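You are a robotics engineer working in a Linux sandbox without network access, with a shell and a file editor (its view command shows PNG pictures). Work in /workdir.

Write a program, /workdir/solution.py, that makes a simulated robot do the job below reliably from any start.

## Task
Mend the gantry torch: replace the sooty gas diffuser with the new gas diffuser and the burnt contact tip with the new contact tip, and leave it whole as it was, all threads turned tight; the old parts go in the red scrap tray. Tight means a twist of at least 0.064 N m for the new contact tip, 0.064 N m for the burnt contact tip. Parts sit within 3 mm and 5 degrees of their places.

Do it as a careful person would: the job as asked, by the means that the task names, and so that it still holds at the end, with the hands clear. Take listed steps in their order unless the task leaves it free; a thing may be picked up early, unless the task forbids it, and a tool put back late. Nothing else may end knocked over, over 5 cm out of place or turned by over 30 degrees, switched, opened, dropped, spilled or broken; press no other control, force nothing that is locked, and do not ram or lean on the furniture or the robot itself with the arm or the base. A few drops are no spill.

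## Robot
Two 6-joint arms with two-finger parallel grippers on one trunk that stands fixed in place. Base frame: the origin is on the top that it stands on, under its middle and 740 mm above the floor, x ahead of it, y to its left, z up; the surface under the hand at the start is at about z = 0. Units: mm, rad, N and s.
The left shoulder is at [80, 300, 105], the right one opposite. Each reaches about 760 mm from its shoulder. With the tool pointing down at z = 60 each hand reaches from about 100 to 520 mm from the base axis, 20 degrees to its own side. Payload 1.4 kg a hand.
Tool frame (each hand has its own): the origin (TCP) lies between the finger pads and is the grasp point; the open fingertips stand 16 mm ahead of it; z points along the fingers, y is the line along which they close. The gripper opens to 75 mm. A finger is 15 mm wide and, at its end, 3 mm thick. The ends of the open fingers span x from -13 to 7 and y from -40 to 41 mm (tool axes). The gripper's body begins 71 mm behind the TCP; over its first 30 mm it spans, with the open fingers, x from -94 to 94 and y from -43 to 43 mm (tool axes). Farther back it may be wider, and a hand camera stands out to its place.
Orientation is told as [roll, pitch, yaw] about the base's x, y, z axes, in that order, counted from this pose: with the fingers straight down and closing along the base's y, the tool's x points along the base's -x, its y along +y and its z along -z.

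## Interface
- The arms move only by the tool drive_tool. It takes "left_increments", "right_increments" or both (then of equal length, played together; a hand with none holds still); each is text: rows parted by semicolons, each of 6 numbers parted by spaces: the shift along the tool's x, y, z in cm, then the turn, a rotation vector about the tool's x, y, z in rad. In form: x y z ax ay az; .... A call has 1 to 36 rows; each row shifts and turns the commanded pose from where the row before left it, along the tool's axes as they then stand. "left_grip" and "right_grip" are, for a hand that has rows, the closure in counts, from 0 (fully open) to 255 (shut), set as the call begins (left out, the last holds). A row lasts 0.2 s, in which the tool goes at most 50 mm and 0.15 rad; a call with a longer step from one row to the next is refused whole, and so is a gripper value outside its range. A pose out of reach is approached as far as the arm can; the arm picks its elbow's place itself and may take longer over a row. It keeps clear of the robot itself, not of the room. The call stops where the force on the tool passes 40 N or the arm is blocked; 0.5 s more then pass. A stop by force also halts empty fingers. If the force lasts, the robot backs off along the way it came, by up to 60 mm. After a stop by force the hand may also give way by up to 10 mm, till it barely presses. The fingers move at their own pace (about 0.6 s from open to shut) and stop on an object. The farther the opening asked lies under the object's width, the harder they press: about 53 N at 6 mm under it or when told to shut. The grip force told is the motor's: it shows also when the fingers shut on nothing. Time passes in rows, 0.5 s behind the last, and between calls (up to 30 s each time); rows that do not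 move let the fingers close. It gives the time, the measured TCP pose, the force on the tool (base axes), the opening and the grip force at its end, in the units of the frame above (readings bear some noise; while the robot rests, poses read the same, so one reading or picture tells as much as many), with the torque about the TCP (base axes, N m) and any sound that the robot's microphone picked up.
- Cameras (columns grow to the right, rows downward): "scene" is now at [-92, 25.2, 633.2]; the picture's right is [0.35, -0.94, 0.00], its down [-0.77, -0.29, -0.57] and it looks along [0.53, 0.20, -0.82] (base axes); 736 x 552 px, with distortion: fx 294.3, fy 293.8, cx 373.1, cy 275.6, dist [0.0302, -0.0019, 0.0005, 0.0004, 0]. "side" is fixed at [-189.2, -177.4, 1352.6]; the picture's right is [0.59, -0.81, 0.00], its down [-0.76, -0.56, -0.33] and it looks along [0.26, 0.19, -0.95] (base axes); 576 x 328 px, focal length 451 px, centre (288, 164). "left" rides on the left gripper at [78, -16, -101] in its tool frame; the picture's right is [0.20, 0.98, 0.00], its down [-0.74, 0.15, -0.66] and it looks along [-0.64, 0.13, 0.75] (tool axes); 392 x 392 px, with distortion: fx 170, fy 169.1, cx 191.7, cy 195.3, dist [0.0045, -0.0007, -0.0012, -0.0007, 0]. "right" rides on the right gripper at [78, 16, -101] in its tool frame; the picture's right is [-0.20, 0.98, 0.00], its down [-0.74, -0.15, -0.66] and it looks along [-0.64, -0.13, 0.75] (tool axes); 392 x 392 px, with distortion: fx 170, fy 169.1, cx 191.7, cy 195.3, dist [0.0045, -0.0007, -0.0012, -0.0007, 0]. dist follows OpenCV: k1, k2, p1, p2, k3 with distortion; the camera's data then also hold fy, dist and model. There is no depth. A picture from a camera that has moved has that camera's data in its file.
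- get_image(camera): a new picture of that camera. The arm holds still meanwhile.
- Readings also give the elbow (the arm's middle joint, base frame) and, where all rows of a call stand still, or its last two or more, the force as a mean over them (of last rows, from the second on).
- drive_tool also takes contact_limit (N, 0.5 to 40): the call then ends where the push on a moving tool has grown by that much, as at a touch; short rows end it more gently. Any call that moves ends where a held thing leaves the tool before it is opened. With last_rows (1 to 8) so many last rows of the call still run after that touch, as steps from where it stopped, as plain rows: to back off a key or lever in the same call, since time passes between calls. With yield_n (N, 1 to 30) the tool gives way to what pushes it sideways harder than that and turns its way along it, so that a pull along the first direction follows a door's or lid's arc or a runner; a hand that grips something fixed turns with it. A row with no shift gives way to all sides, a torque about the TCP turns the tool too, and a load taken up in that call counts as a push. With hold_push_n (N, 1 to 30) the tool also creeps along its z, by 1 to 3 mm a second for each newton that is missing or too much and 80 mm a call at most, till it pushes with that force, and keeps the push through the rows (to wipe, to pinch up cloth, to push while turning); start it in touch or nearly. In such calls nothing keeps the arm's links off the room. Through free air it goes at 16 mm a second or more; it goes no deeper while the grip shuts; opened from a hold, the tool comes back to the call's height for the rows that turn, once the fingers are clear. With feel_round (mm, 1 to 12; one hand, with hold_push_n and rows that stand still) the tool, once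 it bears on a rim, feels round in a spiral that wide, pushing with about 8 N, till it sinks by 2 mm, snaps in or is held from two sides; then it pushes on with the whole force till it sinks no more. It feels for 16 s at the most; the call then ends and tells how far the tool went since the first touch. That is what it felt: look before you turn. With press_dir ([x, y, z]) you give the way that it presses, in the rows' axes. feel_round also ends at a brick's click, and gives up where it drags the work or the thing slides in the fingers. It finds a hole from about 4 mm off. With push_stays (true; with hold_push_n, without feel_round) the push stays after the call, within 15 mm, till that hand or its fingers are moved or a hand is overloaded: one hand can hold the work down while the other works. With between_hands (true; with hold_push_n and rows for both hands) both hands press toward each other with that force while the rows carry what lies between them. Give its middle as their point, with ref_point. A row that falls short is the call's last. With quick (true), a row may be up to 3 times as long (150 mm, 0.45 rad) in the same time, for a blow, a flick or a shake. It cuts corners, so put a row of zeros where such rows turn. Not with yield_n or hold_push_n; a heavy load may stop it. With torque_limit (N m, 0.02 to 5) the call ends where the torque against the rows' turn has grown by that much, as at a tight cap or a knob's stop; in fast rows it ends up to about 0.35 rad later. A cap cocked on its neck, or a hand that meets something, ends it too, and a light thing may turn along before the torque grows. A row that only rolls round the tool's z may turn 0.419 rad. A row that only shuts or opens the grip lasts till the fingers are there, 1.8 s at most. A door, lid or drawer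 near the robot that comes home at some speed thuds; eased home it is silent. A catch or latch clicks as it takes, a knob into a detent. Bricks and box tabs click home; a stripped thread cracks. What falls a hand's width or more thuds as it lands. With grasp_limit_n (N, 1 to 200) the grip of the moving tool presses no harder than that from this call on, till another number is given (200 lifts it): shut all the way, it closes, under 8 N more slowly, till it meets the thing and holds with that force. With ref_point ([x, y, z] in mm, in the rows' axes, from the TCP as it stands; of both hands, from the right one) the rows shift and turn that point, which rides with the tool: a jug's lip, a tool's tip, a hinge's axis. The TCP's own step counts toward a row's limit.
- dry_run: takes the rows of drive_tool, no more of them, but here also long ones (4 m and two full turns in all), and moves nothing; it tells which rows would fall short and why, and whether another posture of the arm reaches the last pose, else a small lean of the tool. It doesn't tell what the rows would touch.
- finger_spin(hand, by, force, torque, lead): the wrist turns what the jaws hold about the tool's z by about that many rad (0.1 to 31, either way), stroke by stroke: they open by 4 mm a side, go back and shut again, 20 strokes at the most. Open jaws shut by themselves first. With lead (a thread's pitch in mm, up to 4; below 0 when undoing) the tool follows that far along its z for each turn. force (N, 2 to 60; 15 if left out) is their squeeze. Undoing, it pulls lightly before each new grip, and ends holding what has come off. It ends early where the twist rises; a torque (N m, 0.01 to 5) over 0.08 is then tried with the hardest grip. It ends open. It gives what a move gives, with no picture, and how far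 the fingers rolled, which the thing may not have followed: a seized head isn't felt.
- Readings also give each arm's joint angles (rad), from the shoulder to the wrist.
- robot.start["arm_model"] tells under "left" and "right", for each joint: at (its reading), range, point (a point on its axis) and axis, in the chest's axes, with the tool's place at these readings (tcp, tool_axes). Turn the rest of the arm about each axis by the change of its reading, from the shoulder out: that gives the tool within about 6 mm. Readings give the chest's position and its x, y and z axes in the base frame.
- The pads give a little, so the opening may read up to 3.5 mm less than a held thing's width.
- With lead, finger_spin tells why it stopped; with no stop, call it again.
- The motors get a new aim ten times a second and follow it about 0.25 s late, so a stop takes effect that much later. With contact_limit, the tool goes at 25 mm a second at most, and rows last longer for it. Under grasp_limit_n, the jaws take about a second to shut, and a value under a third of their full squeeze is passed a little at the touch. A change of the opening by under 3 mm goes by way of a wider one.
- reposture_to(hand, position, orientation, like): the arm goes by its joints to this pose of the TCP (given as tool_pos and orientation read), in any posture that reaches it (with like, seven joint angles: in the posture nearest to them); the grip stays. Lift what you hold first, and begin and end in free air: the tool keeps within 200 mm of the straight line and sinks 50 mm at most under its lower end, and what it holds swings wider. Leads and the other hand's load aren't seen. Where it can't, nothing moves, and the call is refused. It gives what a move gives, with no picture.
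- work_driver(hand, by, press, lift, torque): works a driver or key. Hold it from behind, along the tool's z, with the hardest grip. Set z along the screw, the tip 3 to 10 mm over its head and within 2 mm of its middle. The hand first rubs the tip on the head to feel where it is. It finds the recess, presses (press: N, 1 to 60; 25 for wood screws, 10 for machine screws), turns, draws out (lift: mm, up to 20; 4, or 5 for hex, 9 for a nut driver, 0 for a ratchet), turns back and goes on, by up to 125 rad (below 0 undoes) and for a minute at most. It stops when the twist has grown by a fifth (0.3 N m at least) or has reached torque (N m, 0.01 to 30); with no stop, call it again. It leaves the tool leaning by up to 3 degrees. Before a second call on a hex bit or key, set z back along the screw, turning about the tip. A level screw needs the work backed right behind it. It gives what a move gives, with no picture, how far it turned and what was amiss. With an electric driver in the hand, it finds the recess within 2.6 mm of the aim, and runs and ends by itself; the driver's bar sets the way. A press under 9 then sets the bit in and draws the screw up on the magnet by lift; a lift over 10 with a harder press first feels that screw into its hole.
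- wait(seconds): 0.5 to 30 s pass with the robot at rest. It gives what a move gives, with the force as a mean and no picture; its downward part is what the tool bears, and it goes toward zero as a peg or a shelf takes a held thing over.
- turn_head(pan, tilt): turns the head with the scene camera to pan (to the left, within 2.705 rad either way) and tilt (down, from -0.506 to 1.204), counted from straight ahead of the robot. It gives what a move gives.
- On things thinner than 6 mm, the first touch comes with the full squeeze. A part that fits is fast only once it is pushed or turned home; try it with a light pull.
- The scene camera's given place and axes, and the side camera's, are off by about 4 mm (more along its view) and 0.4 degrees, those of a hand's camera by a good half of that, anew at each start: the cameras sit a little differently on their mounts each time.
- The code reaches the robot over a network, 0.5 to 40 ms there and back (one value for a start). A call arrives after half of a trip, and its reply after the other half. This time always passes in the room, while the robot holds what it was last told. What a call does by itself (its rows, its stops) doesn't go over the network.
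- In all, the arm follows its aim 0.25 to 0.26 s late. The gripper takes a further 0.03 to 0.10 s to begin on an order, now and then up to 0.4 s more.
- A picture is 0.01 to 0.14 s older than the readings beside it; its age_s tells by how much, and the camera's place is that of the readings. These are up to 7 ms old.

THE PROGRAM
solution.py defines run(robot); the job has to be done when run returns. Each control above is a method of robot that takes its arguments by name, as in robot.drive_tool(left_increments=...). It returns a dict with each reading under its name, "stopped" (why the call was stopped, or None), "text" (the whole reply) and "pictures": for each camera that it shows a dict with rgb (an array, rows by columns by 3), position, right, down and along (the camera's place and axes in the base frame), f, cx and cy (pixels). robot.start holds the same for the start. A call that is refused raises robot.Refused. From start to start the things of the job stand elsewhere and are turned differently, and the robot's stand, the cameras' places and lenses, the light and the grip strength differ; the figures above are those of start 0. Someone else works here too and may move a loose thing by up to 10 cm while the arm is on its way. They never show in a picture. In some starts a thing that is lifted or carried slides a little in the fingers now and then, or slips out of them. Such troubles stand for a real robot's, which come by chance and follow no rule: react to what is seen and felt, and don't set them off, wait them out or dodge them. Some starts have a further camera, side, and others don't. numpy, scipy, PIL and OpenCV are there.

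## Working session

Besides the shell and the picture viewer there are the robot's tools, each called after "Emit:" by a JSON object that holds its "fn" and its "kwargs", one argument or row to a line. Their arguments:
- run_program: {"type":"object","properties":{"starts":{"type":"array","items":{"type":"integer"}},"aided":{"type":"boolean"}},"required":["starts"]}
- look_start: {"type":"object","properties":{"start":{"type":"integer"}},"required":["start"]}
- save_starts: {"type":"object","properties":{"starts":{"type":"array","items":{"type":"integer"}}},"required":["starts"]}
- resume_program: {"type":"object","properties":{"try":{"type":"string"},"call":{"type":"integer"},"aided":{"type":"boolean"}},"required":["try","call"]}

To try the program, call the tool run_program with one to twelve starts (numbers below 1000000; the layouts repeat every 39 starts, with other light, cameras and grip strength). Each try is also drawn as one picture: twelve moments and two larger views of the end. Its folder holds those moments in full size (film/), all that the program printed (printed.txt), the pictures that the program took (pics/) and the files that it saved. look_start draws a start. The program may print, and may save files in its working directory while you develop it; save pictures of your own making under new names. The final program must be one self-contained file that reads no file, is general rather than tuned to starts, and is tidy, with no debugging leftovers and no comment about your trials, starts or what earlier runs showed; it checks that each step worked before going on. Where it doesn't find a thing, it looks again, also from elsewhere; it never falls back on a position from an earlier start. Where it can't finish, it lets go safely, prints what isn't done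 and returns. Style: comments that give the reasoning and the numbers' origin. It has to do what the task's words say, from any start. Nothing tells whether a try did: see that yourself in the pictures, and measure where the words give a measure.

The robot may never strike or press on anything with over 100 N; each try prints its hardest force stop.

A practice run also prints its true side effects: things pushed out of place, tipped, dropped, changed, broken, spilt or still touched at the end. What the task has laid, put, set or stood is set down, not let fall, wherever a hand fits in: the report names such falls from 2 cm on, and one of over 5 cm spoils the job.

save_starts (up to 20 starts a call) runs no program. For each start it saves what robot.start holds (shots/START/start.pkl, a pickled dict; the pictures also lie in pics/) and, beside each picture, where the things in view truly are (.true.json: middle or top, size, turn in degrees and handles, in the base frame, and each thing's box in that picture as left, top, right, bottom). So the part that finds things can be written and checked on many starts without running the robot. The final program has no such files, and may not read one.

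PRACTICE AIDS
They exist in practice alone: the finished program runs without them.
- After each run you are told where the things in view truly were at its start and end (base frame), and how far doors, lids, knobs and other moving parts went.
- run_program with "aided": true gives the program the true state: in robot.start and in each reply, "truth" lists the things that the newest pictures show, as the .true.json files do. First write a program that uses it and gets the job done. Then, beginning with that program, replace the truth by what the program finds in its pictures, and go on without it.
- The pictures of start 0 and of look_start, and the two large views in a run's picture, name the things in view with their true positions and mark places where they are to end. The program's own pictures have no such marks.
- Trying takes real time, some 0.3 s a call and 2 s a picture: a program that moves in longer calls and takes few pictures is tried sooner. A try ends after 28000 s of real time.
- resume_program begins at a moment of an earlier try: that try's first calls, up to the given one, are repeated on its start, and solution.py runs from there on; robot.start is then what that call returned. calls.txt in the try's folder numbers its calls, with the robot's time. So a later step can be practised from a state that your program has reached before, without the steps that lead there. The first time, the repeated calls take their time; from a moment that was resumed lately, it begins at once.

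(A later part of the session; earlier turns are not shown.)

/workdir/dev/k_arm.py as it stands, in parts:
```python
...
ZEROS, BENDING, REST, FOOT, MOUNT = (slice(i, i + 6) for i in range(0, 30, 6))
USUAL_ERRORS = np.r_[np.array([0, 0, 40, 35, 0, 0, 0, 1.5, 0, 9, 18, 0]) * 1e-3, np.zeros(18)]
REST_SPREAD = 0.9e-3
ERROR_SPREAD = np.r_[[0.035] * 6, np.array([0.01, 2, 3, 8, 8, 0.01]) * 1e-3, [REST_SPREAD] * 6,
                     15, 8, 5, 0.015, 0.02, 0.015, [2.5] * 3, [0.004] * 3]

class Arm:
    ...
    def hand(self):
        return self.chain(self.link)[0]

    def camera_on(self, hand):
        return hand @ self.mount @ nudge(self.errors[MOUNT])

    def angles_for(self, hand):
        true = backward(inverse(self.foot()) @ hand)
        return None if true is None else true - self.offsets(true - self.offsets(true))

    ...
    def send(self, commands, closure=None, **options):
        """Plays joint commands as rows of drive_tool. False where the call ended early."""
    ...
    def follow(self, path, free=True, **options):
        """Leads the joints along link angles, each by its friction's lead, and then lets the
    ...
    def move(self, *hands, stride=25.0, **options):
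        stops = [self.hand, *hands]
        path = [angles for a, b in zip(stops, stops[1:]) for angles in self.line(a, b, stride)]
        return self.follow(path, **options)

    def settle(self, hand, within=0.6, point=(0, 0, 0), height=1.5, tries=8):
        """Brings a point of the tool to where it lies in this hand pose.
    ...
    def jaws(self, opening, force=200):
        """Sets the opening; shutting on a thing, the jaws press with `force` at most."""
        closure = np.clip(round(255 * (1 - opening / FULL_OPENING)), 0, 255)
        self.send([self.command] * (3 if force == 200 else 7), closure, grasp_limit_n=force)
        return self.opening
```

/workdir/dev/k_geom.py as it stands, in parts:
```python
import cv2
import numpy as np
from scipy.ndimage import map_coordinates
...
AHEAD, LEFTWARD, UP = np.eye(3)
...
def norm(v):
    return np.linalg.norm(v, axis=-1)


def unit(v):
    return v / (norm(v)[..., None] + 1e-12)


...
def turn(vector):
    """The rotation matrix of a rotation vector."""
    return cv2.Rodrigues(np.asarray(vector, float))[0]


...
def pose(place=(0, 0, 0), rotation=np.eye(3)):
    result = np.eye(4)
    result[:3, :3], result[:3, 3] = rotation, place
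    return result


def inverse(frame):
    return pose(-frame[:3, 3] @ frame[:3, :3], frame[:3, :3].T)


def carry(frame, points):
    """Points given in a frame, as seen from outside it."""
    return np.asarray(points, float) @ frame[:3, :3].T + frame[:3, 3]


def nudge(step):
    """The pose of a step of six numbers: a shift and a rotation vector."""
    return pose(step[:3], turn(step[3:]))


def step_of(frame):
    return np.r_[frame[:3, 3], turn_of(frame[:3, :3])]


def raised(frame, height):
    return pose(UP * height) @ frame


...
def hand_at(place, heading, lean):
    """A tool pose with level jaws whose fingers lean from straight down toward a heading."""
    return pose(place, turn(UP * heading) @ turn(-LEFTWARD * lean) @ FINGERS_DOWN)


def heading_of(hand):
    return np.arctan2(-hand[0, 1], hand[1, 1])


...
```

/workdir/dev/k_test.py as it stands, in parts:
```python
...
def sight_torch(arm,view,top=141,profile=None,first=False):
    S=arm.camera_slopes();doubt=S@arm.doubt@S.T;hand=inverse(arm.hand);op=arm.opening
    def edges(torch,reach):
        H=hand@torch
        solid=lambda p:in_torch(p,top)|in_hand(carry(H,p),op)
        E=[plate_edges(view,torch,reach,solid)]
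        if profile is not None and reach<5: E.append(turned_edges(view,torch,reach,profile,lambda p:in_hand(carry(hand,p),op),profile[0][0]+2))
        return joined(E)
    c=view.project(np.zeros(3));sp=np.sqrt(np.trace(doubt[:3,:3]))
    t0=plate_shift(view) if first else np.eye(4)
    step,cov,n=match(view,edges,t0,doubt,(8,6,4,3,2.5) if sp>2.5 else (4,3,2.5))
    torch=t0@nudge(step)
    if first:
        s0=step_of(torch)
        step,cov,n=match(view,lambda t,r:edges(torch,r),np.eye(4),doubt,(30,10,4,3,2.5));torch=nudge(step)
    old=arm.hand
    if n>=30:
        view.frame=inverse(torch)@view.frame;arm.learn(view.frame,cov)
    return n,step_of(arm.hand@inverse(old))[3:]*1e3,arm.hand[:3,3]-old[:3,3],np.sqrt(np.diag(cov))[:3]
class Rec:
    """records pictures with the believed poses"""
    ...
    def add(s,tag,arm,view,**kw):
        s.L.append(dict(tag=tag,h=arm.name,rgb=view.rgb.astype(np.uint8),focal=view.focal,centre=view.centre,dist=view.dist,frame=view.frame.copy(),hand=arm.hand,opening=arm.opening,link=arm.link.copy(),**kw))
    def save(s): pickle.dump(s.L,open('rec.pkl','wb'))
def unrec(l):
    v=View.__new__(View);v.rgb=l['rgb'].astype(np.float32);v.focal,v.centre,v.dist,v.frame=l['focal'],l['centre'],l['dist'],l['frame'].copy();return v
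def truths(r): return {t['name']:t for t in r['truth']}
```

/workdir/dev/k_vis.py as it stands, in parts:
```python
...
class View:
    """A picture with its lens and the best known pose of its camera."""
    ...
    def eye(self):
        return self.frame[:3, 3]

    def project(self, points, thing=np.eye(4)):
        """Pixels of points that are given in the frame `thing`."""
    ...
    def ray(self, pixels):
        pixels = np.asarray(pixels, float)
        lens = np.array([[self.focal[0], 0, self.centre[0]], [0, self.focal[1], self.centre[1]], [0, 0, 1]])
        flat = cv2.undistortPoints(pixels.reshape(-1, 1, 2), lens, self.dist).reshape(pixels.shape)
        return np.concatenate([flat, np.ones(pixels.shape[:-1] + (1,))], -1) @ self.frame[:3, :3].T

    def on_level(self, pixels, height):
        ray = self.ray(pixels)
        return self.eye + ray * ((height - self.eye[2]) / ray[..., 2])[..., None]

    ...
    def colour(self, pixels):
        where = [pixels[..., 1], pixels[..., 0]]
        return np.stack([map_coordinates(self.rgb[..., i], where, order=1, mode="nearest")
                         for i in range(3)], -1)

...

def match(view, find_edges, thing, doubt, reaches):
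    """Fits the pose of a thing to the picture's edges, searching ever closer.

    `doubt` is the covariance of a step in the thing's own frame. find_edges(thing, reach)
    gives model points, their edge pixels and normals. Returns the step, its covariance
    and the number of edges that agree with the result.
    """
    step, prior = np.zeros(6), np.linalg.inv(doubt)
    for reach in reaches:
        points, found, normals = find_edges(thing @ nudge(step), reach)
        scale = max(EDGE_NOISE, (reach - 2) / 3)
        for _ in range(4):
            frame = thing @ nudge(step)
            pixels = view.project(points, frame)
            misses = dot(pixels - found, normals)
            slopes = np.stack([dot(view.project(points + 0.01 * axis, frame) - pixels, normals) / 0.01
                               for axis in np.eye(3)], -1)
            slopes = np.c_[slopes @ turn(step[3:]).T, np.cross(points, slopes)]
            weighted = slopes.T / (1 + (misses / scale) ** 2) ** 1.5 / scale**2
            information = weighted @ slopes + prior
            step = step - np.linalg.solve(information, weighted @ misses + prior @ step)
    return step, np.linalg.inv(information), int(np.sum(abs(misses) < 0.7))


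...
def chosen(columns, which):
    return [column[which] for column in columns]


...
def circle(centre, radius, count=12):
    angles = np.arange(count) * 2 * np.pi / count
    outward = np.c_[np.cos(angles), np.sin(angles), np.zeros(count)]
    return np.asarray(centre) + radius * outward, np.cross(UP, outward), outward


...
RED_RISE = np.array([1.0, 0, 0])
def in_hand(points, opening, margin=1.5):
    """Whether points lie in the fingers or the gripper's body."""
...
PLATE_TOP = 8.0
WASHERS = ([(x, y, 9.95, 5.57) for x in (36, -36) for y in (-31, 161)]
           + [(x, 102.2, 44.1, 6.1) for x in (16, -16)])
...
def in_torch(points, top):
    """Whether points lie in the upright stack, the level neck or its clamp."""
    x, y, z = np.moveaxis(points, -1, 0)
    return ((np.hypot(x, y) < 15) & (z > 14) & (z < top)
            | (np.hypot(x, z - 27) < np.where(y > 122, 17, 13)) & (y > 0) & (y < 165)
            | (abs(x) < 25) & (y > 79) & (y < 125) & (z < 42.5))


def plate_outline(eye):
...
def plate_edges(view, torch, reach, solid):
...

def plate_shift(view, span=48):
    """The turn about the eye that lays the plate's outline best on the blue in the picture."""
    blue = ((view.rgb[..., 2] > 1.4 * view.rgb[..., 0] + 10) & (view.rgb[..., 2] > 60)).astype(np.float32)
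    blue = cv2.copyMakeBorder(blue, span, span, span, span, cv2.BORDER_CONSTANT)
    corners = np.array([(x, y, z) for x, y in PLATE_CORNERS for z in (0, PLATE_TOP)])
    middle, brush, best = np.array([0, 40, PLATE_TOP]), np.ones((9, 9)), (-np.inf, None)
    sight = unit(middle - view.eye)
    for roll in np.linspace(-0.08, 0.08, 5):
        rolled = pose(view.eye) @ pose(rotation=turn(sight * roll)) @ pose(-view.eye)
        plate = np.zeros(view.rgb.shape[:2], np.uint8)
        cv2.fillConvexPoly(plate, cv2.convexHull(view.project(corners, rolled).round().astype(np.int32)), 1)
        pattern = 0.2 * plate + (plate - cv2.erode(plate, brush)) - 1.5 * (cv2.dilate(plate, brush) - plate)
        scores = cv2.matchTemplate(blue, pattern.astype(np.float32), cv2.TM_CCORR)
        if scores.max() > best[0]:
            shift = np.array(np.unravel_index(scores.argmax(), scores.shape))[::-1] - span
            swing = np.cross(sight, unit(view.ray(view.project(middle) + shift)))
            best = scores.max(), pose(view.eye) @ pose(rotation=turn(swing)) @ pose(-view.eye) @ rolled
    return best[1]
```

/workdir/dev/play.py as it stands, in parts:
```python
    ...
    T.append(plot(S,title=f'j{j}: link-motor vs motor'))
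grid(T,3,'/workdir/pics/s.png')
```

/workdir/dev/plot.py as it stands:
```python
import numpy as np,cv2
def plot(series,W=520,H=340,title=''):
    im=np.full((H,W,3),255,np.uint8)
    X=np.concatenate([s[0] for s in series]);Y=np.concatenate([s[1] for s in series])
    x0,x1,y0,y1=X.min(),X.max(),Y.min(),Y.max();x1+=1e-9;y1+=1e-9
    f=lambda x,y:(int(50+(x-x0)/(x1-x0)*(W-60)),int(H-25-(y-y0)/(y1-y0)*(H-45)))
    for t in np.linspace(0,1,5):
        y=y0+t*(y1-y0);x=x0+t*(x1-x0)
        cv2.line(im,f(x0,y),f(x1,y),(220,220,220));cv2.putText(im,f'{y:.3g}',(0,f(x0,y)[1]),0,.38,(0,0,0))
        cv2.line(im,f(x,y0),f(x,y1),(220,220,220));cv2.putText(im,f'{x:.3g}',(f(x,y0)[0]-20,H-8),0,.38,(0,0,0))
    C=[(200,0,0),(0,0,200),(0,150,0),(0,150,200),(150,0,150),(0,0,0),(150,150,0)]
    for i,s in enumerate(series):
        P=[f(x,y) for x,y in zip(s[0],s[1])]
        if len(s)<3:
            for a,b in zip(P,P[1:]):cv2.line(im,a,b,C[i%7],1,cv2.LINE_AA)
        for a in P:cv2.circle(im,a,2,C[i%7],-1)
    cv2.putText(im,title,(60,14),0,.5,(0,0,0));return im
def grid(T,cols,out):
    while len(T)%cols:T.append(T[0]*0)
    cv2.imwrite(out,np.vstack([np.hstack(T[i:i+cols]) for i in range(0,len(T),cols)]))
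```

```bash
cd /workdir/dev; cat > show.py <<'E'
from k_test import *
from plot import grid
def draw(v,sets=(),sc=2,box=None,gamma=1,tag=''):
    x,y,w,h=box or (0,0,v.rgb.shape[1],v.rgb.shape[0]);x=int(np.clip(x,0,v.rgb.shape[1]-w));y=int(np.clip(y,0,v.rgb.shape[0]-h))
    im=cv2.resize((255*(v.rgb[y:y+h,x:x+w,::-1]/255)**gamma).astype(np.uint8),None,fx=sc,fy=sc,interpolation=cv2.INTER_CUBIC)
    for U,c in zip(sets,[(0,255,0),(255,0,255),(0,255,255),(255,255,0),(0,0,255)]*9):
        for u in np.reshape(U,(-1,2)): cv2.circle(im,tuple(((u-[x,y]+.5)*sc*8).astype(int).tolist()),6,c,-1,cv2.LINE_AA,3)
    cv2.putText(im,str(tag),(3,14),0,.5,(0,255,255));return im
def around(v,p,w,h=None):
    h=h or w;u=v.project(np.array(p,float));return (u[0]-w/2,u[1]-h/2,w,h)
def load(run): return pickle.load(open(f'/workdir/runs/{run}/rec.pkl','rb'))
def out(T,cols): grid(T,cols,'/workdir/pics/s.png')
E
python3 - <<'E'
from show import *
L=load('009_start25');T=[]
for l in L[:3]:
    v=unrec(l);P=plate_outline(v.eye)[0];t=plate_shift(v);T.append(draw(v,[v.project(P),v.project(P,t)],1.5));print(v.colour(v.project(np.array([[30,20,8.],[-30,20,8],[-70,20,0]]),t)))
out(T,3)
E
```

```text
[[ 48.24  83.7  124.53]
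 [ 41.33  96.95 156.13]
 [196.57 154.52 108.52]]
[[ 57.33  97.24 147.01]
 [ 51.06  89.12 136.06]
 [153.   120.38  90.  ]]
[[115.83  64.42  34.42]
 [ 38.48  83.35 133.56]
 [163.   127.47  90.88]]
```

View /workdir/pics/s.png

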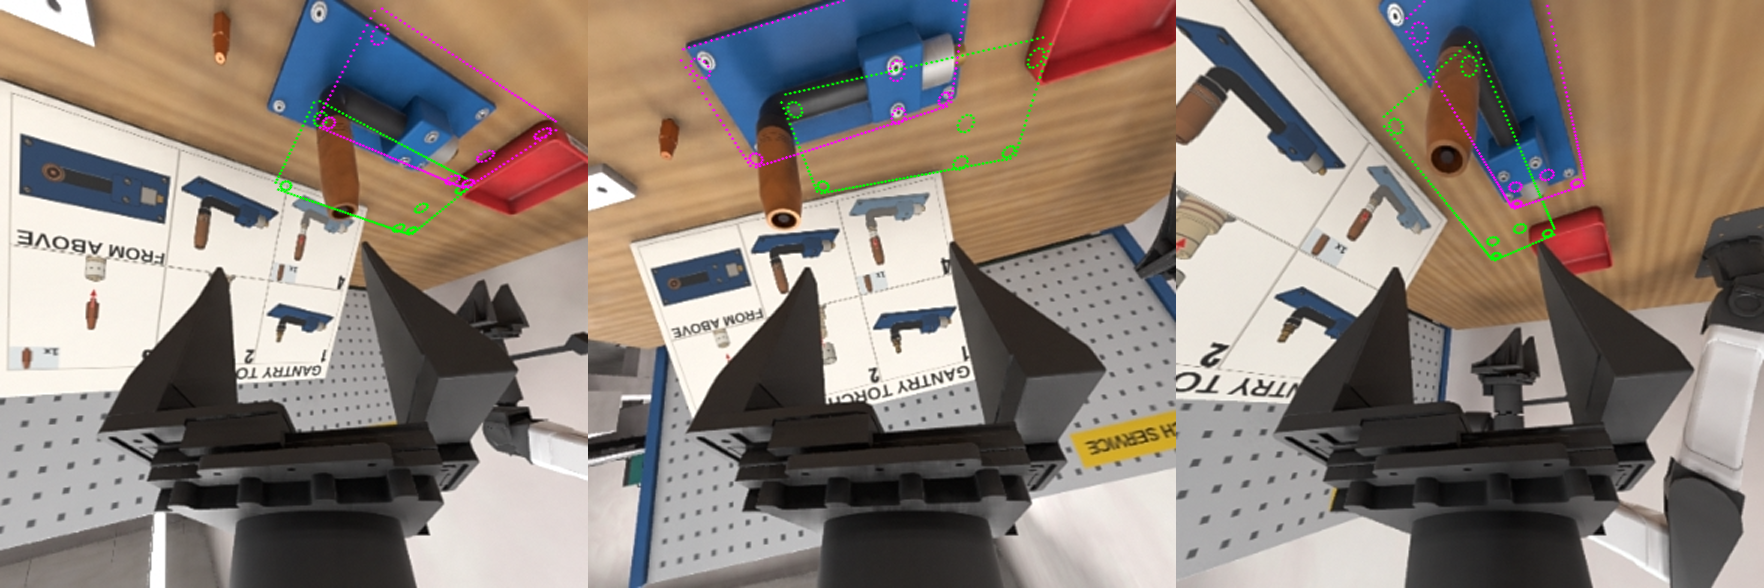

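```bash
cd /workdir/dev; python3 - <<'E'
from show import *
import json,glob
for run,N in (('009_start25',(280,-140,0)),('009_start9',(280,-40,0))):
  L=load(run);F=sorted(glob.glob(f'../runs/{run}/pics/*_right.json'));print(F[:4])
  for l,f in zip(L[:3],F[1:]):
    c=json.load(open(f));print(np.array(c['position'])-N,l['frame'][:3,3],c['along'],l['frame'][:3,2],l['hand'][:3,3],l['link'])
E
head -c 1500 ../runs/009_start25/calls.txt
```

```text
['../runs/009_start25/pics/000_right.json', '../runs/009_start25/pics/003_right.json', '../runs/009_start25/pics/006_right.json', '../runs/009_start25/pics/008_right.json']
[-116.8 -116.   252.7] [-125.29 -121.25  246.93] [0.8121, 0.4144, -0.4108] [ 0.78  0.4  -0.49] [-30.09 -69.89 179.81] [ 0.43 -0.37  1.86  1.22  0.07  0.19]
[-117.    39.3  266. ] [-123.67   30.7   257.37] [0.8722, -0.0567, -0.4858] [ 0.84 -0.08 -0.54] [-20.06  22.73 183.84] [ 0.75 -0.08  1.6   1.29 -0.17 -0.68]
[-48.9 -82.3 256.9] [-54.7  -88.48 250.71] [0.4492, 0.7408, -0.4994] [ 0.41  0.71 -0.57] [ -5.59   0.03 173.53] [ 0.65 -0.07  1.64  1.27  0.13  0.55]
['../runs/009_start9/pics/000_right.json', '../runs/009_start9/pics/004_right.json', '../runs/009_start9/pics/006_right.json', '../runs/009_start9/pics/009_right.json']
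[-106.1 -134.7  251.2] [ -95.57 -147.12  253.13] [0.6807, 0.5982, -0.423] [ 0.64  0.58 -0.51] [-16.29 -73.07 182.54] [ 0.78 -0.15  1.71  1.16  0.03  0.08]
[-134.2   20.8  262.7] [-122.32    5.72  261.23] [0.8683, 0.1211, -0.4811] [ 0.84  0.1  -0.53] [-17.18  19.29 187.03] [ 1.    0.17  1.36  1.28 -0.18 -0.74]
[-52.3 -85.7 251.7] [-36.98 -97.11 254.84] [0.2881, 0.8229, -0.4897] [ 0.24  0.78 -0.57] [ -7.45   0.85 175.58] [0.94 0.15 1.42 1.24 0.11 0.46]
1 0.9 s reposture_to
2 4.9 s drive_tool
3 4.9 s get_image
4 8.5 s drive_tool
5 8.5 s get_image
6 12.9 s drive_tool
7 12.9 s get_image
8 16.4 s drive_tool
9 16.5 s get_image
10 20.0 s drive_tool
11 20.0 s get_image
12 23.4 s drive_tool
13 23.4 s get_image
14 25.4 s drive_tool
15 25.4 s get_image
16 27.1 s drive_tool
17 28.6 s drive_tool
18 30.2 s drive_tool
19 31.7 s drive_tool
20 31.8 s get_image
21 33.4 s drive_tool
22 33.5 s get_image
23 35.2 s drive_tool
24 36.7 s drive_tool
25 38.3 s drive_tool
26 39.9 s drive_tool
27 41.4 s drive_tool
28 43.0 s drive_tool
29 44.5 s drive_tool
30 44.5 s get_image
31 49.4 s drive_tool
32 49.5 s get_image
33 51.3 s drive_tool
34 53.1 s drive_tool
35 54.8 s drive_tool
36 56.6 s drive_tool
37 58.6 s drive_tool
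38 60.7 s drive_tool
39 63.3 s drive_tool
40 63.3 s get_image
41 66.8 s drive_tool
42 68.3 s drive_tool
43 69.9 s drive_tool
44 71.5 s drive_tool
45 73.8 s drive_tool
46 73.9 s get_image
47 75.5 s drive_tool
48 77.5 s drive_tool
49 77.5 s get_image
50 77.6 s get_image
51 80.4 s drive_tool
52 80.5 s get_image
```

View /workdir/runs/009_start25/film.png

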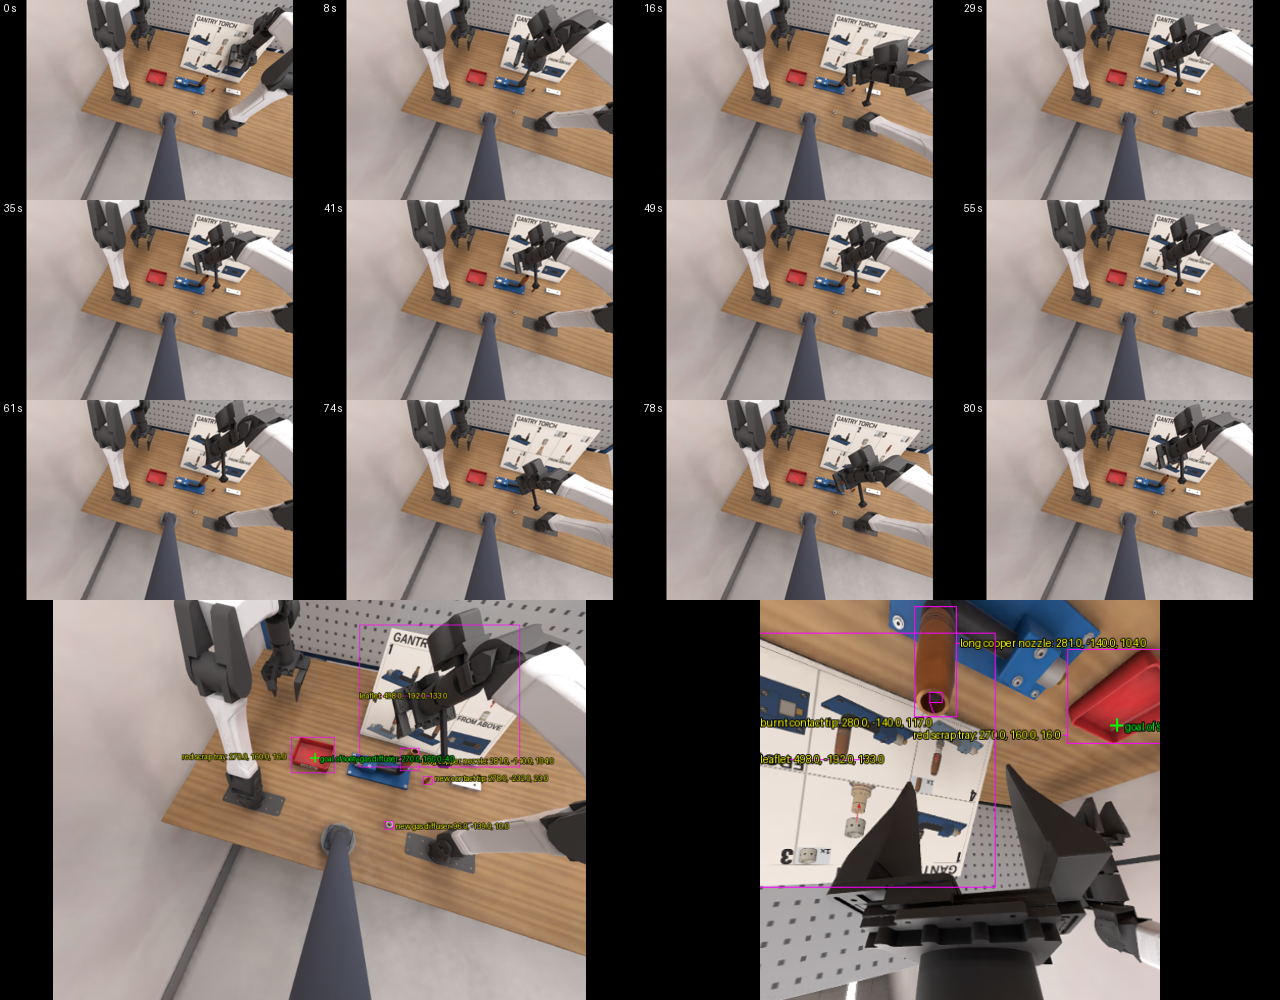

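```bash
cd /workdir/dev; python3 - <<'E'
import re
s=open('k_vis.py').read()
i=s.index('def plate_shift')
s=s[:i]+'''def blue_patch(view):
    """The pixels of the largest blue patch that could be the plate, or None.

    The leaflet's drawings of it are smaller, the bench's blue frame is off the table."""
    blue = (view.rgb[..., 2] > 1.4 * view.rgb[..., 0] + 10) & (view.rgb[..., 2] > 45)
    blue = cv2.morphologyEx(blue.astype(np.uint8), cv2.MORPH_OPEN, np.ones((2, 2)))
    count, labels, stats, middles = cv2.connectedComponentsWithStats(blue)
    for label in 1 + np.argsort(-stats[1:, cv2.CC_STAT_AREA])[:8]:
        place = view.on_level(middles[label], PLATE_TOP)
        if stats[label, cv2.CC_STAT_AREA] > 600 and view.ray(middles[label])[2] < 0 and norm(place - 65 * LEFTWARD) < 200:
            return np.argwhere(labels == label)[:, ::-1].astype(np.int32)
    return None


def rough_torch(view, doubt):
    """Where the torch seems to stand in a view that may be ten degrees off: the plate's
    border is drawn to the convex hull of the blue patch."""
    patch = blue_patch(view)
    if patch is None:
        return None
    hull = copy.copy(view)
    hull.rgb = cv2.fillConvexPoly(np.full_like(view.rgb, 255), cv2.convexHull(patch), (0, 0, 0))
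    border = chosen(plate_outline(view.eye), slice(-12 * len(WASHERS)))
    swing = np.cross(unit(np.array([0, 55, PLATE_TOP]) - view.eye), unit(view.ray(patch.mean(0))))
    start = step_of(pose(view.eye) @ pose(rotation=turn(swing)) @ pose(-view.eye))

    def edges(torch, reach):
        found, normals, strength, _, _ = hull.edges(border, torch, reach, RED_RISE)
        return chosen((border[0], found, normals), strength > 50)

    return match(view, edges, np.eye(4), doubt, (40, 25, 15, 8), start)[0]
'''
s=s.replace("def match(view, find_edges, thing, doubt, reaches):","def match(view, find_edges, thing, doubt, reaches, step=np.zeros(6)):").replace("step, prior = np.zeros(6), np.linalg.inv(doubt)","prior = np.linalg.inv(doubt)")
open('k_vis.py','w').write(s)
s=open('k_geom.py').read().replace("import cv2\n","import copy\n\nimport cv2\n");open('k_geom.py','w').write(s)
s=open('k_test.py').read()
a=s.index("    c=view.project(np.zeros(3))");b=s.index("    old=arm.hand")
s=s[:a]+'''    sp=np.sqrt(np.trace(doubt[:3,:3]))
    s0=rough_torch(view,doubt) if sp>6 else np.zeros(6)
    if s0 is None: return 0,
    step,cov,n=match(view,edges,np.eye(4),doubt,(8,6,4,3,2.5) if sp>2.5 else (4,3,2.5),s0);torch=nudge(step)
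'''+s[b:].replace('n>=30','n>=(100 if sp>6 else 40)')
open('k_test.py','w').write(s)
s=open('k_arm.py').read()
s=s.replace("[0, 0, 40, 35, 0, 0, 0, 1.5","[0, 0, 0, 0, 0, 0, 0, 1.5").replace("[0.035] * 6","[0.045] * 6").replace("15, 8, 5, 0.015","20, 10, 8, 0.015")
open('k_arm.py','w').write(s)
E
python3 - <<'E'
from show import *
L=load('009_start25');T=[]
for l in L[:3]:
    v=unrec(l);P=plate_outline(v.eye)[0];D=np.diag(np.r_[[30]*3,[.08]*3]**2);t0=time.time();s0=rough_torch(v,D);hand=inverse(l['hand'])
    def edges(torch,reach): return plate_edges(v,torch,reach,lambda p:in_torch(p,141)|in_hand(carry(hand@torch,p),75))
    s,c,n=match(v,edges,np.eye(4),D,(8,6,4,3,2.5),s0);H=inverse(nudge(s))@l['hand'];print(n,time.time()-t0,H[:3,3]-l['hand'][:3,3],s[3:]*-57.3)
    T.append(draw(v,[v.project(P,nudge(s)),v.project(P,nudge(s0))],1.5))
out(T,3)
E
```

```text
136 0.19775629043579102 [11.26 16.18 28.6 ] [  3.5  -11.55  -1.06]
115 0.18777012825012207 [ 4.88 28.49 26.47] [  6.85 -10.24  -1.  ]
119 0.18874835968017578 [ 7.   26.55 25.38] [  5.73 -10.81  -0.84]
```

View /workdir/pics/s.png

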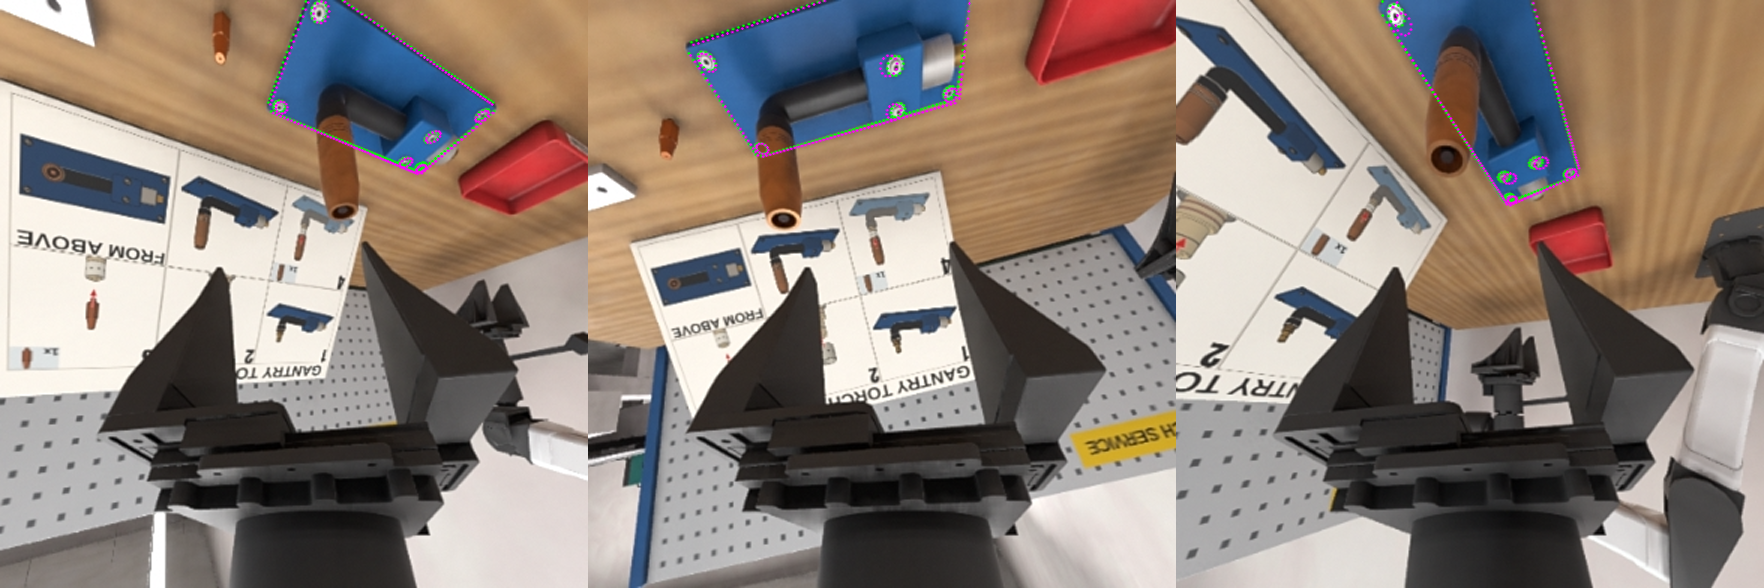

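```bash
cd /workdir; cat >> dev/k_test.py <<'E'
def save_arm(a,**kw): pickle.dump({k:v for k,v in a.__dict__.items() if k not in('robot','reply')}|kw,open('arm.pkl','wb'))
def load_arm(robot,run):
    a=Arm.__new__(Arm);a.__dict__.update(pickle.load(open(f'/workdir/runs/{run}/arm.pkl','rb')));a.robot=robot;a.reply=robot.start;return a
def heard(a): return [l for l in a.reply['text'].split('\n') if 'heard' in l or 'stop' in l]
def tr(a,name,cam='scene'):
    t=truths(a.robot.get_image(camera=cam)).get(name);return t and (t['centre'],t['yaw'],t['tilt'])
E
cat > solution.py <<'E'
import sys;sys.path.insert(0,'/workdir/dev')
from k_test import *
def run(robot):
    a=load_arm(robot,'009_start9');rec=Rec();a.send([a.command])
    def look(tag,name='burnt contact tip',**kw):
        g=robot.get_image(camera='right');v=View(g['pictures']['right'],a.camera_on(a.hand));r=sight_torch(a,v,139,**kw);rec.add(tag,a,v);t=truths(g).get(name)
        print(tag,r[0],'pt',carry(a.hand,GP),'h',round(np.degrees(heading_of(a.hand))),a.opening,a.reply['right_ft_force'],a.reply['right_ft_torque'],t and (t['centre'],t['yaw'],t['tilt']),heard(a))
    GP=np.array([-1,0,8.]);G=lambda h,z=114:hand_at((0,0,z),np.radians(h),.28)@pose(-GP)
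    print([a.angles_for(G(h)) for h in (-30,30,90,150)])
    a.jaws(35);a.move(G(-30,165));a.move(G(-30,135));look('above');a.move(G(-30));a.settle(G(-30),1,GP);look('at')
    z=114
    for k in range(9):
        a.jaws(0,40);look('shut')
        if k==0:
            for h in(-20,-10,0,15,30): a.move(G(h,z),free=False);look('  t')
            a.move(*[G(h,z) for h in range(45,91,15)],free=False)
        else: a.move(*[G(h,z+.3) for h in range(-15,91,15)],free=False)
        look('turned')
        a.jaws(30);a.move(*[G(h,z) for h in range(75,-31,-15)]);a.settle(G(-30,z),1.2,GP)
    look('end');rec.save();save_arm(a)
E
```

```text
(no output)
```

Emit:
{"fn": "resume_program", "kwargs": {
  "try": "009_start9",
  "call": 48,
  "aided": true
}}

```text
start 9: the program ran to its end; ended at 247 s after 75 calls; force stops 0; side effects: none; picture: runs/010_start9/film.png
truly, at the start (base frame, mm): new gas diffuser middle [112.0, -119.0, 10.0], turned -53.0 degrees; new contact tip middle [290.0, -189.0, 23.0], turned -83.0 degrees; long copper nozzle middle [280.0, -40.0, 103.0], turned -90.0 degrees; burnt contact tip middle [280.0, -40.0, 117.0], turned -90.0 degrees; scrap top [270.0, 260.0, 4.0], turned -90.0 degrees; red scrap tray middle [270.0, 260.0, 16.0], turned -90.0 degrees; leaflet middle [512.0, 71.0, 133.0], turned -75.0 degrees
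truly, at the end (base frame, mm): new gas diffuser middle [112.0, -119.0, 10.0], turned -53.0 degrees; new contact tip middle [290.0, -189.0, 23.0], turned -83.0 degrees; long copper nozzle middle [192.0, -169.0, 38.0], turned -90.0 degrees; sooty gas diffuser middle [280.0, -40.0, 89.0], turned -85.0 degrees; burnt contact tip middle [280.0, -40.0, 120.0], turned -91.0 degrees; scrap top [270.0, 260.0, 4.0], turned -90.0 degrees; red scrap tray middle [270.0, 260.0, 16.0], turned -90.0 degrees; leaflet middle [512.0, 71.0, 133.0], turned -75.0 degrees
5 113.55] h -1 10.7 [-0.9, -0.2, -0.3] [0.21, -0.05, -0.05] ([280.0, -40.0, 117.0], -61.0, 0) []
  t 155 pt [  0.18  -0.03 113.56] h 15 10.7 [-0.6, -0.2, 0.6] [-0.04, -0.05, -0.06] ([280.0, -40.0, 117.0], -46.0, 0) []
  t 152 pt [  0.18  -0.03 113.59] h 29 10.7 [0.3, 0.1, 0.4] [0.08, -0.08, -0.05] ([280.0, -40.0, 117.0], -31.0, 0) []
turned 146 pt [  0.35  -0.13 113.88] h 89 10.7 [-0.3, 0.4, 1.0] [-0.11, 0.09, -0.07] ([280.0, -40.0, 117.0], 29.0, 0) []
shut 103 pt [  0.29   0.05 115.53] h -30 11.0 [0.7, -0.3, -0.1] [0.02, 0.0, -0.01] ([280.0, -40.0, 117.0], 29.0, 0) []
turned 146 pt [  0.36   0.34 115.82] h 89 10.9 [-0.5, -0.3, -0.4] [-0.07, 0.03, -0.07] ([280.0, -40.0, 117.0], 149.0, 0) []
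shut 105 pt [  0.16   0.08 114.12] h -30 10.4 [0.5, 0.4, 0.6] [0.05, -0.04, 0.04] ([280.0, -40.0, 117.0], 149.0, 0) []
turned 146 pt [  0.25   0.15 114.52] h 89 10.4 [0.4, -0.3, -0.4] [0.01, 0.06, -0.03] ([280.0, -40.0, 118.0], -91.0, 0) []
shut 104 pt [  0.05   0.09 115.05] h -30 10.6 [-0.4, 0.1, 0.1] [-0.07, 0.01, -0.03] ([280.0, -40.0, 118.0], -91.0, 0) []
turned 146 pt [  0.2   -0.03 115.41] h 89 10.6 [-0.2, -0.1, 1.0] [0.05, 0.09, -0.02] ([280.0, -40.0, 118.0], 29.0, 0) []
shut 103 pt [  0.54  -0.24 114.51] h -30 10.7 [0.1, 1.8, 1.1] [-0.12, 0.08, 0.0] ([280.0, -40.0, 118.0], 29.0, 0) []
turned 145 pt [  0.23   0.69 114.97] h 89 10.7 [1.1, 0.5, -1.0] [0.0, 0.1, -0.06] ([280.0, -40.0, 118.0], 149.0, 0) []
shut 104 pt [  0.59  -0.2  113.76] h -30 10.8 [-0.2, -1.8, -0.4] [-0.03, 0.06, 0.0] ([280.0, -40.0, 118.0], 149.0, 0) []
turned 143 pt [  0.12   0.87 114.12] h 89 10.8 [1.2, -0.1, 0.2] [0.08, 0.14, -0.03] ([280.0, -40.0, 119.0], -91.0, 0) []
shut 106 pt [ -0.53   0.47 113.6 ] h -30 10.5 [0.7, 0.5, -0.4] [-0.1, -0.03, -0.02] ([280.0, -40.0, 119.0], -91.0, 0) []
turned 144 pt [  0.26  -0.81 113.97] h 89 10.5 [0.1, -1.0, -0.6] [-0.1, 0.1, -0.09] ([280.0, -40.0, 119.0], 29.0, 0) []
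shut 103 pt [  0.74  -0.4  113.59] h -30 10.6 [1.9, 3.8, 0.4] [-0.1, 0.06, 0.01] ([280.0, -40.0, 119.0], 29.0, 0) []
turned 145 pt [  0.17   0.99 114.02] h 89 10.6 [1.3, 2.0, -0.5] [-0.04, 0.05, -0.02] ([280.0, -40.0, 119.0], 149.0, 0) []
shut 103 pt [  0.57  -0.28 113.02] h -31 10.4 [0.1, 1.2, 1.0] [-0.03, -0.01, -0.06] ([280.0, -40.0, 119.0], 149.0, 0) []
turned 147 pt [  0.26   0.25 113.68] h 89 10.4 [0.2, 1.3, 0.2] [-0.09, 0.14, -0.01] ([280.0, -40.0, 120.0], -91.0, 0) []
end 104 pt [ -0.51  -0.91 114.35] h -30 29.4 [0.1, 0.7, 1.0] [-0.01, 0.0, 0.05] ([280.0, -40.0, 120.0], -91.0, 0) []
```

```bash
cd /workdir; cat >> dev/k_test.py <<'E'
GP=np.array([-1,0,8.])
def G(h,z=114,lean=.28,xy=(0,0)): return hand_at((*xy,z),np.radians(h),lean)@pose(-GP)
def looker(a,rec,name,top=139):
    def look(tag,show=True,fit=True,**kw):
        g=a.robot.get_image(camera=a.name);v=View(g['pictures'][a.name],a.camera_on(a.hand));r=sight_torch(a,v,top,**kw) if fit else [0];t=truths(g).get(name);rec.add(tag,a,v,truth=truths(g))
        if show:print(tag,r[0],carry(a.hand,GP).round(1),'h',round(np.degrees(heading_of(a.hand))),a.opening,a.reply[a.name+'_ft_force'],a.reply[a.name+'_ft_torque'][2],t and (*[int(x) for x in t['centre']],t['yaw'],t['tilt']),*heard(a))
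        return t
    return look
E
cat > solution.py <<'E'
import sys;sys.path.insert(0,'/workdir/dev')
from k_test import *
def run(robot):
    a=load_arm(robot,'010_start9');rec=Rec();a.send([a.command]);look=looker(a,rec,'burnt contact tip')
    z=117
    for k in range(14):
        a.move(G(-30,z));a.settle(G(-30,z),1.2,GP);a.jaws(0,40)
        a.move(*[G(h,z+.3) for h in range(-15,91,15)],free=False);h0=a.hand
        a.move(raised(h0,7),stride=5,free=False);up=a.hand[2,3]-h0[2,3];look(f'{k} up {up:.1f}')
        if up>2.5:break
        a.follow([a.link]);z+=.33
        a.jaws(30);a.move(*[G(h,z) for h in range(75,-16,-15)])
    a.move(G(90,z+20),stride=5);look('out');a.move(G(50,z+20));look('out');rec.save();save_arm(a)
E
tail -3 runs/010_start9/calls.txt
```

```text
121 240.7 s drive_tool
122 246.9 s drive_tool
123 246.9 s get_image
```

Emit:
{"fn": "resume_program", "kwargs": {
  "try": "010_start9",
  "call": 123,
  "aided": true
}}

```text
start 9: the program ran to its end; ended at 329 s after 35 calls; force stops 0; side effects: tn tip old is still touched; picture: runs/011_start9/film.png
truly, at the start (base frame, mm): new gas diffuser middle [112.0, -119.0, 10.0], turned -53.0 degrees; new contact tip middle [290.0, -189.0, 23.0], turned -83.0 degrees; long copper nozzle middle [280.0, -40.0, 103.0], turned -90.0 degrees; burnt contact tip middle [280.0, -40.0, 117.0], turned -90.0 degrees; scrap top [270.0, 260.0, 4.0], turned -90.0 degrees; red scrap tray middle [270.0, 260.0, 16.0], turned -90.0 degrees; leaflet middle [512.0, 71.0, 133.0], turned -75.0 degrees
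truly, at the end (base frame, mm): new gas diffuser middle [112.0, -119.0, 10.0], turned -53.0 degrees; new contact tip middle [290.0, -189.0, 23.0], turned -83.0 degrees; long copper nozzle middle [192.0, -169.0, 38.0], turned -90.0 degrees; sooty gas diffuser middle [280.0, -40.0, 89.0], turned -85.0 degrees; burnt contact tip middle [280.0, -41.0, 139.0], turned -11.0 degrees; scrap top [270.0, 260.0, 4.0], turned -90.0 degrees; red scrap tray middle [270.0, 260.0, 16.0], turned -90.0 degrees; leaflet middle [512.0, 71.0, 133.0], turned -75.0 degrees
0 up 0.3 145 [  0.2  -0.2 116.5] h 89 10.7 [-0.6, -1.2, -2.6] 0.01 (280, -40, 120, 29.0, 0)
1 up 0.3 144 [  0.2  -0.4 117.6] h 89 10.5 [-0.5, -1.0, -2.6] 0.03 (280, -40, 120, 149.0, 0)
2 up 0.2 146 [  0.3   0.6 117.7] h 89 10.6 [-1.5, -1.2, -3.7] 0.01 (280, -40, 121, -91.0, 0)
3 up 4.2 145 [ -0.4  -1.1 122.1] h 89 10.7 [0.2, 0.5, -2.0] 0.05 (279, -41, 124, 29.0, 0)
out 150 [  0.6  -1.5 137.7] h 89 10.7 [-1.3, 0.0, -1.0] -0.04 (280, -42, 140, 29.0, 0)
out 155 [  0.3  -1.1 136.2] h 50 10.7 [-0.5, -0.5, -2.3] -0.01 (280, -41, 139, -11.0, 1)
```

```bash
cd /workdir; cat > solution.py <<'E'
import sys;sys.path.insert(0,'/workdir/dev')
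from k_test import *
def run(robot):
    a=load_arm(robot,'011_start9');rec=Rec();a.send([a.command]);look=looker(a,rec,'burnt contact tip')
    for xy in ((0,0),(1,0),(0,-1.5),(-2,0),(0,2.5),(3,0),(0,-4),(0,0)):
        a.move(G(50,125,xy=xy));look('',0);a.settle(G(50,124,xy=xy),.4,GP);look(f'{xy} over')
        a.move(raised(a.hand,111-carry(a.hand,GP)[2]),stride=3,free=False);look('   down')
        a.move(raised(a.hand,12),stride=5,free=False)
    rec.save();save_arm(a)
E
tail -1 runs/011_start9/calls.txt
```

```text
158 329.2 s get_image
```

Emit:
{"fn": "resume_program", "kwargs": {
  "try": "011_start9",
  "call": 158,
  "aided": true
}}

```text
start 9: the program ran to its end; ended at 421 s after 76 calls; force stops 0; side effects: tn tip old is still touched; picture: runs/012_start9/film.png
truly, at the start (base frame, mm): new gas diffuser middle [112.0, -119.0, 10.0], turned -53.0 degrees; new contact tip middle [290.0, -189.0, 23.0], turned -83.0 degrees; long copper nozzle middle [280.0, -40.0, 103.0], turned -90.0 degrees; burnt contact tip middle [280.0, -40.0, 117.0], turned -90.0 degrees; scrap top [270.0, 260.0, 4.0], turned -90.0 degrees; red scrap tray middle [270.0, 260.0, 16.0], turned -90.0 degrees; leaflet middle [512.0, 71.0, 133.0], turned -75.0 degrees
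truly, at the end (base frame, mm): new gas diffuser middle [112.0, -119.0, 10.0], turned -53.0 degrees; new contact tip middle [290.0, -189.0, 23.0], turned -83.0 degrees; long copper nozzle middle [192.0, -169.0, 38.0], turned -90.0 degrees; sooty gas diffuser middle [280.0, -40.0, 89.0], turned -85.0 degrees; burnt contact tip middle [280.0, -40.0, 131.0], turned -10.0 degrees; scrap top [270.0, 260.0, 4.0], turned -90.0 degrees; red scrap tray middle [270.0, 260.0, 16.0], turned -90.0 degrees; leaflet middle [512.0, 71.0, 133.0], turned -75.0 degrees
(0, 0) over 151 [  0.1  -0.3 123. ] h 49 10.9 [-0.4, -0.4, -1.5] -0.05 (279, -41, 125, -12.0, 0)
   down 150 [  0.9   0.8 118.2] h 49 10.9 [0.1, 0.4, 3.4] -0.05 (280, -40, 121, -12.0, 0)
(1, 0) over 154 [  0.9  -0.1 123.9] h 49 10.9 [-0.1, -0.5, -0.6] -0.02 (280, -41, 126, -11.0, 1)
   down 151 [  0.7   0.9 118.3] h 49 10.9 [1.1, 1.0, 2.3] 0.03 (280, -40, 121, -11.0, 0)
(0, -1.5) over 153 [ -0.3  -1.5 124.3] h 50 10.9 [0.0, -0.2, -1.8] 0.03 (279, -43, 125, -10.0, 2)
   down 147 [  1.1   1.  119.5] h 50 10.9 [1.5, 2.4, 5.6] -0.04 (280, -40, 121, -10.0, 0)
(-2, 0) over 150 [ -2.2  -0.1 125. ] h 50 10.9 [-0.1, -0.5, -1.8] 0.02 (277, -41, 126, -10.0, 0)
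   down 151 [ -2.1  -0.2 122.3] h 50 10.9 [0.3, 1.0, 5.5] -0.02 (277, -41, 124, -10.0, 1)
(0, 2.5) over 152 [  0.1   2.2 123.1] h 50 10.9 [1.2, 1.0, -0.1] 0.0 (279, -39, 124, -10.0, 1)
   down 147 [  0.9   3.1 122.3] h 50 10.9 [1.1, 0.8, 6.4] -0.03 (280, -38, 124, -10.0, 0)
(3, 0) over 154 [  3.1   0.4 124.6] h 49 10.9 [-0.1, 0.5, -0.3] -0.03 (282, -41, 126, -11.0, 1)
   down 152 [  3.    0.2 122.3] h 49 10.9 [0.8, -0.1, 6.3] 0.02 (282, -41, 123, -11.0, 1)
(0, -4) over 152 [  0.3  -3.6 124.2] h 50 10.9 [0.4, 0.3, -1.4] 0.02 (279, -45, 125, -10.0, 0)
   down 149 [  0.8  -3.  122.3] h 50 10.9 [-0.2, 1.1, 6.8] 0.01 (280, -44, 124, -10.0, 1)
(0, 0) over 153 [  0.3   0.2 123.9] h 50 10.9 [0.0, 0.7, -0.3] -0.05 (279, -41, 125, -10.0, 0)
   down 151 [  1.1   1.1 119.5] h 50 10.9 [0.9, 2.8, 4.9] 0.02 (280, -40, 121, -10.0, 0)
```

```bash
cd /workdir; cat > solution.py <<'E'
import sys;sys.path.insert(0,'/workdir/dev')
from k_test import *
def run(robot):
    a=load_arm(robot,'012_start9');rec=Rec();a.send([a.command]);look=looker(a,rec,'burnt contact tip')
    xy=(1,1);a.move(G(110,125,xy=xy));look('',0);a.settle(G(110,124,xy=xy),.4,GP);look('over')
    a.move(G(110,113,xy=xy),stride=3,free=False);look('down')
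    a.move(*[G(h,113,xy=xy) for h in range(95,-11,-15)],free=False);look('turned');h0=a.hand
    a.move(raised(h0,7),stride=5,free=False);look('pull');a.follow([a.link])
    z=117
    for k in range(11):
        a.jaws(30);a.move(*[G(h,z) for h in range(5,111,15)]);a.settle(G(110,z),1.2,GP);a.jaws(0,12)
        a.move(*[G(h,z-.3) for h in range(95,-11,-15)],free=False);look(k);z-=.3
    rec.save();save_arm(a)
E
tail -1 runs/012_start9/calls.txt
```

```text
234 420.8 s drive_tool
```

Emit:
{"fn": "resume_program", "kwargs": {
  "try": "012_start9",
  "call": 234,
  "aided": true
}}

```text
start 9: the program ran to its end; ended at 644 s after 78 calls; force stops 0; side effects: tn tip old is still touched; picture: runs/013_start9/film.png
truly, at the start (base frame, mm): new gas diffuser middle [112.0, -119.0, 10.0], turned -53.0 degrees; new contact tip middle [290.0, -189.0, 23.0], turned -83.0 degrees; long copper nozzle middle [280.0, -40.0, 103.0], turned -90.0 degrees; burnt contact tip middle [280.0, -40.0, 117.0], turned -90.0 degrees; scrap top [270.0, 260.0, 4.0], turned -90.0 degrees; red scrap tray middle [270.0, 260.0, 16.0], turned -90.0 degrees; leaflet middle [512.0, 71.0, 133.0], turned -75.0 degrees
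truly, at the end (base frame, mm): new gas diffuser middle [112.0, -119.0, 10.0], turned -53.0 degrees; new contact tip middle [290.0, -189.0, 23.0], turned -83.0 degrees; long copper nozzle middle [192.0, -169.0, 38.0], turned -90.0 degrees; sooty gas diffuser middle [280.0, -40.0, 89.0], turned -85.0 degrees; burnt contact tip middle [280.0, -40.0, 117.0], turned 52.0 degrees; scrap top [270.0, 260.0, 4.0], turned -90.0 degrees; red scrap tray middle [270.0, 260.0, 16.0], turned -90.0 degrees; leaflet middle [512.0, 71.0, 133.0], turned -75.0 degrees
over 147 [  1.5   1.  123.3] h 110 10.5 [0.9, 1.2, -0.1] 0.0 (282, -40, 126, 50.0, 1)
down 146 [ -0.1   0.9 118.6] h 110 10.5 [0.7, 2.4, 3.2] -0.02 (280, -40, 121, 50.0, 0)
turned 126 [  1.1  -0.2 117.8] h -9 10.5 [0.0, 0.9, 0.9] 0.06 (280, -40, 120, -69.0, 0)
pull 127 [  1.2  -0.3 117.9] h -9 10.5 [-1.2, -2.0, -6.9] 0.05 (280, -40, 120, -69.0, 0)
0 127 [  0.4  -0.2 117.7] h -10 11.0 [0.2, 2.0, 0.5] -0.02 (280, -40, 120, 171.0, 0)
1 128 [  0.5  -0.2 117.5] h -10 10.6 [1.3, 1.1, -1.3] 0.01 (280, -40, 120, 51.0, 0)
2 130 [ -0.5   0.1 116.6] h -10 11.0 [1.0, 0.7, 0.1] 0.03 (280, -40, 119, -69.0, 0)
3 129 [  0.5  -0.2 116.3] h -10 11.1 [0.7, 0.8, -0.8] 0.01 (280, -40, 119, 171.0, 0)
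4 128 [ -0.6   0.  115.1] h -10 10.9 [0.7, 0.8, 0.6] 0.03 (280, -40, 119, 51.0, 0)
5 128 [ -0.2  -0.1 114.6] h -10 11.0 [1.0, 2.2, 0.9] 0.04 (280, -40, 118, -69.0, 0)
6 127 [  0.9  -0.2 114.6] h -10 11.3 [1.1, 1.0, 0.1] 0.04 (280, -40, 118, 171.0, 0)
7 127 [  0.2  -0.  114.1] h -10 11.2 [1.4, 2.4, 1.6] 0.04 (280, -40, 118, 51.0, 0)
8 124 [  0.9  -0.3 114.1] h -10 11.2 [0.4, 1.0, -0.6] 0.0 (280, -40, 117, -69.0, 0)
9 127 [  0.2  -0.1 113.5] h -10 11.0 [1.4, 2.4, 1.1] 0.01 (280, -40, 117, 171.0, 0)
10 129 [  0.9  -0.3 113.9] h -9 11.1 [-0.8, -0.6, 0.5] 0.11 (280, -40, 117, 52.0, 0)
```

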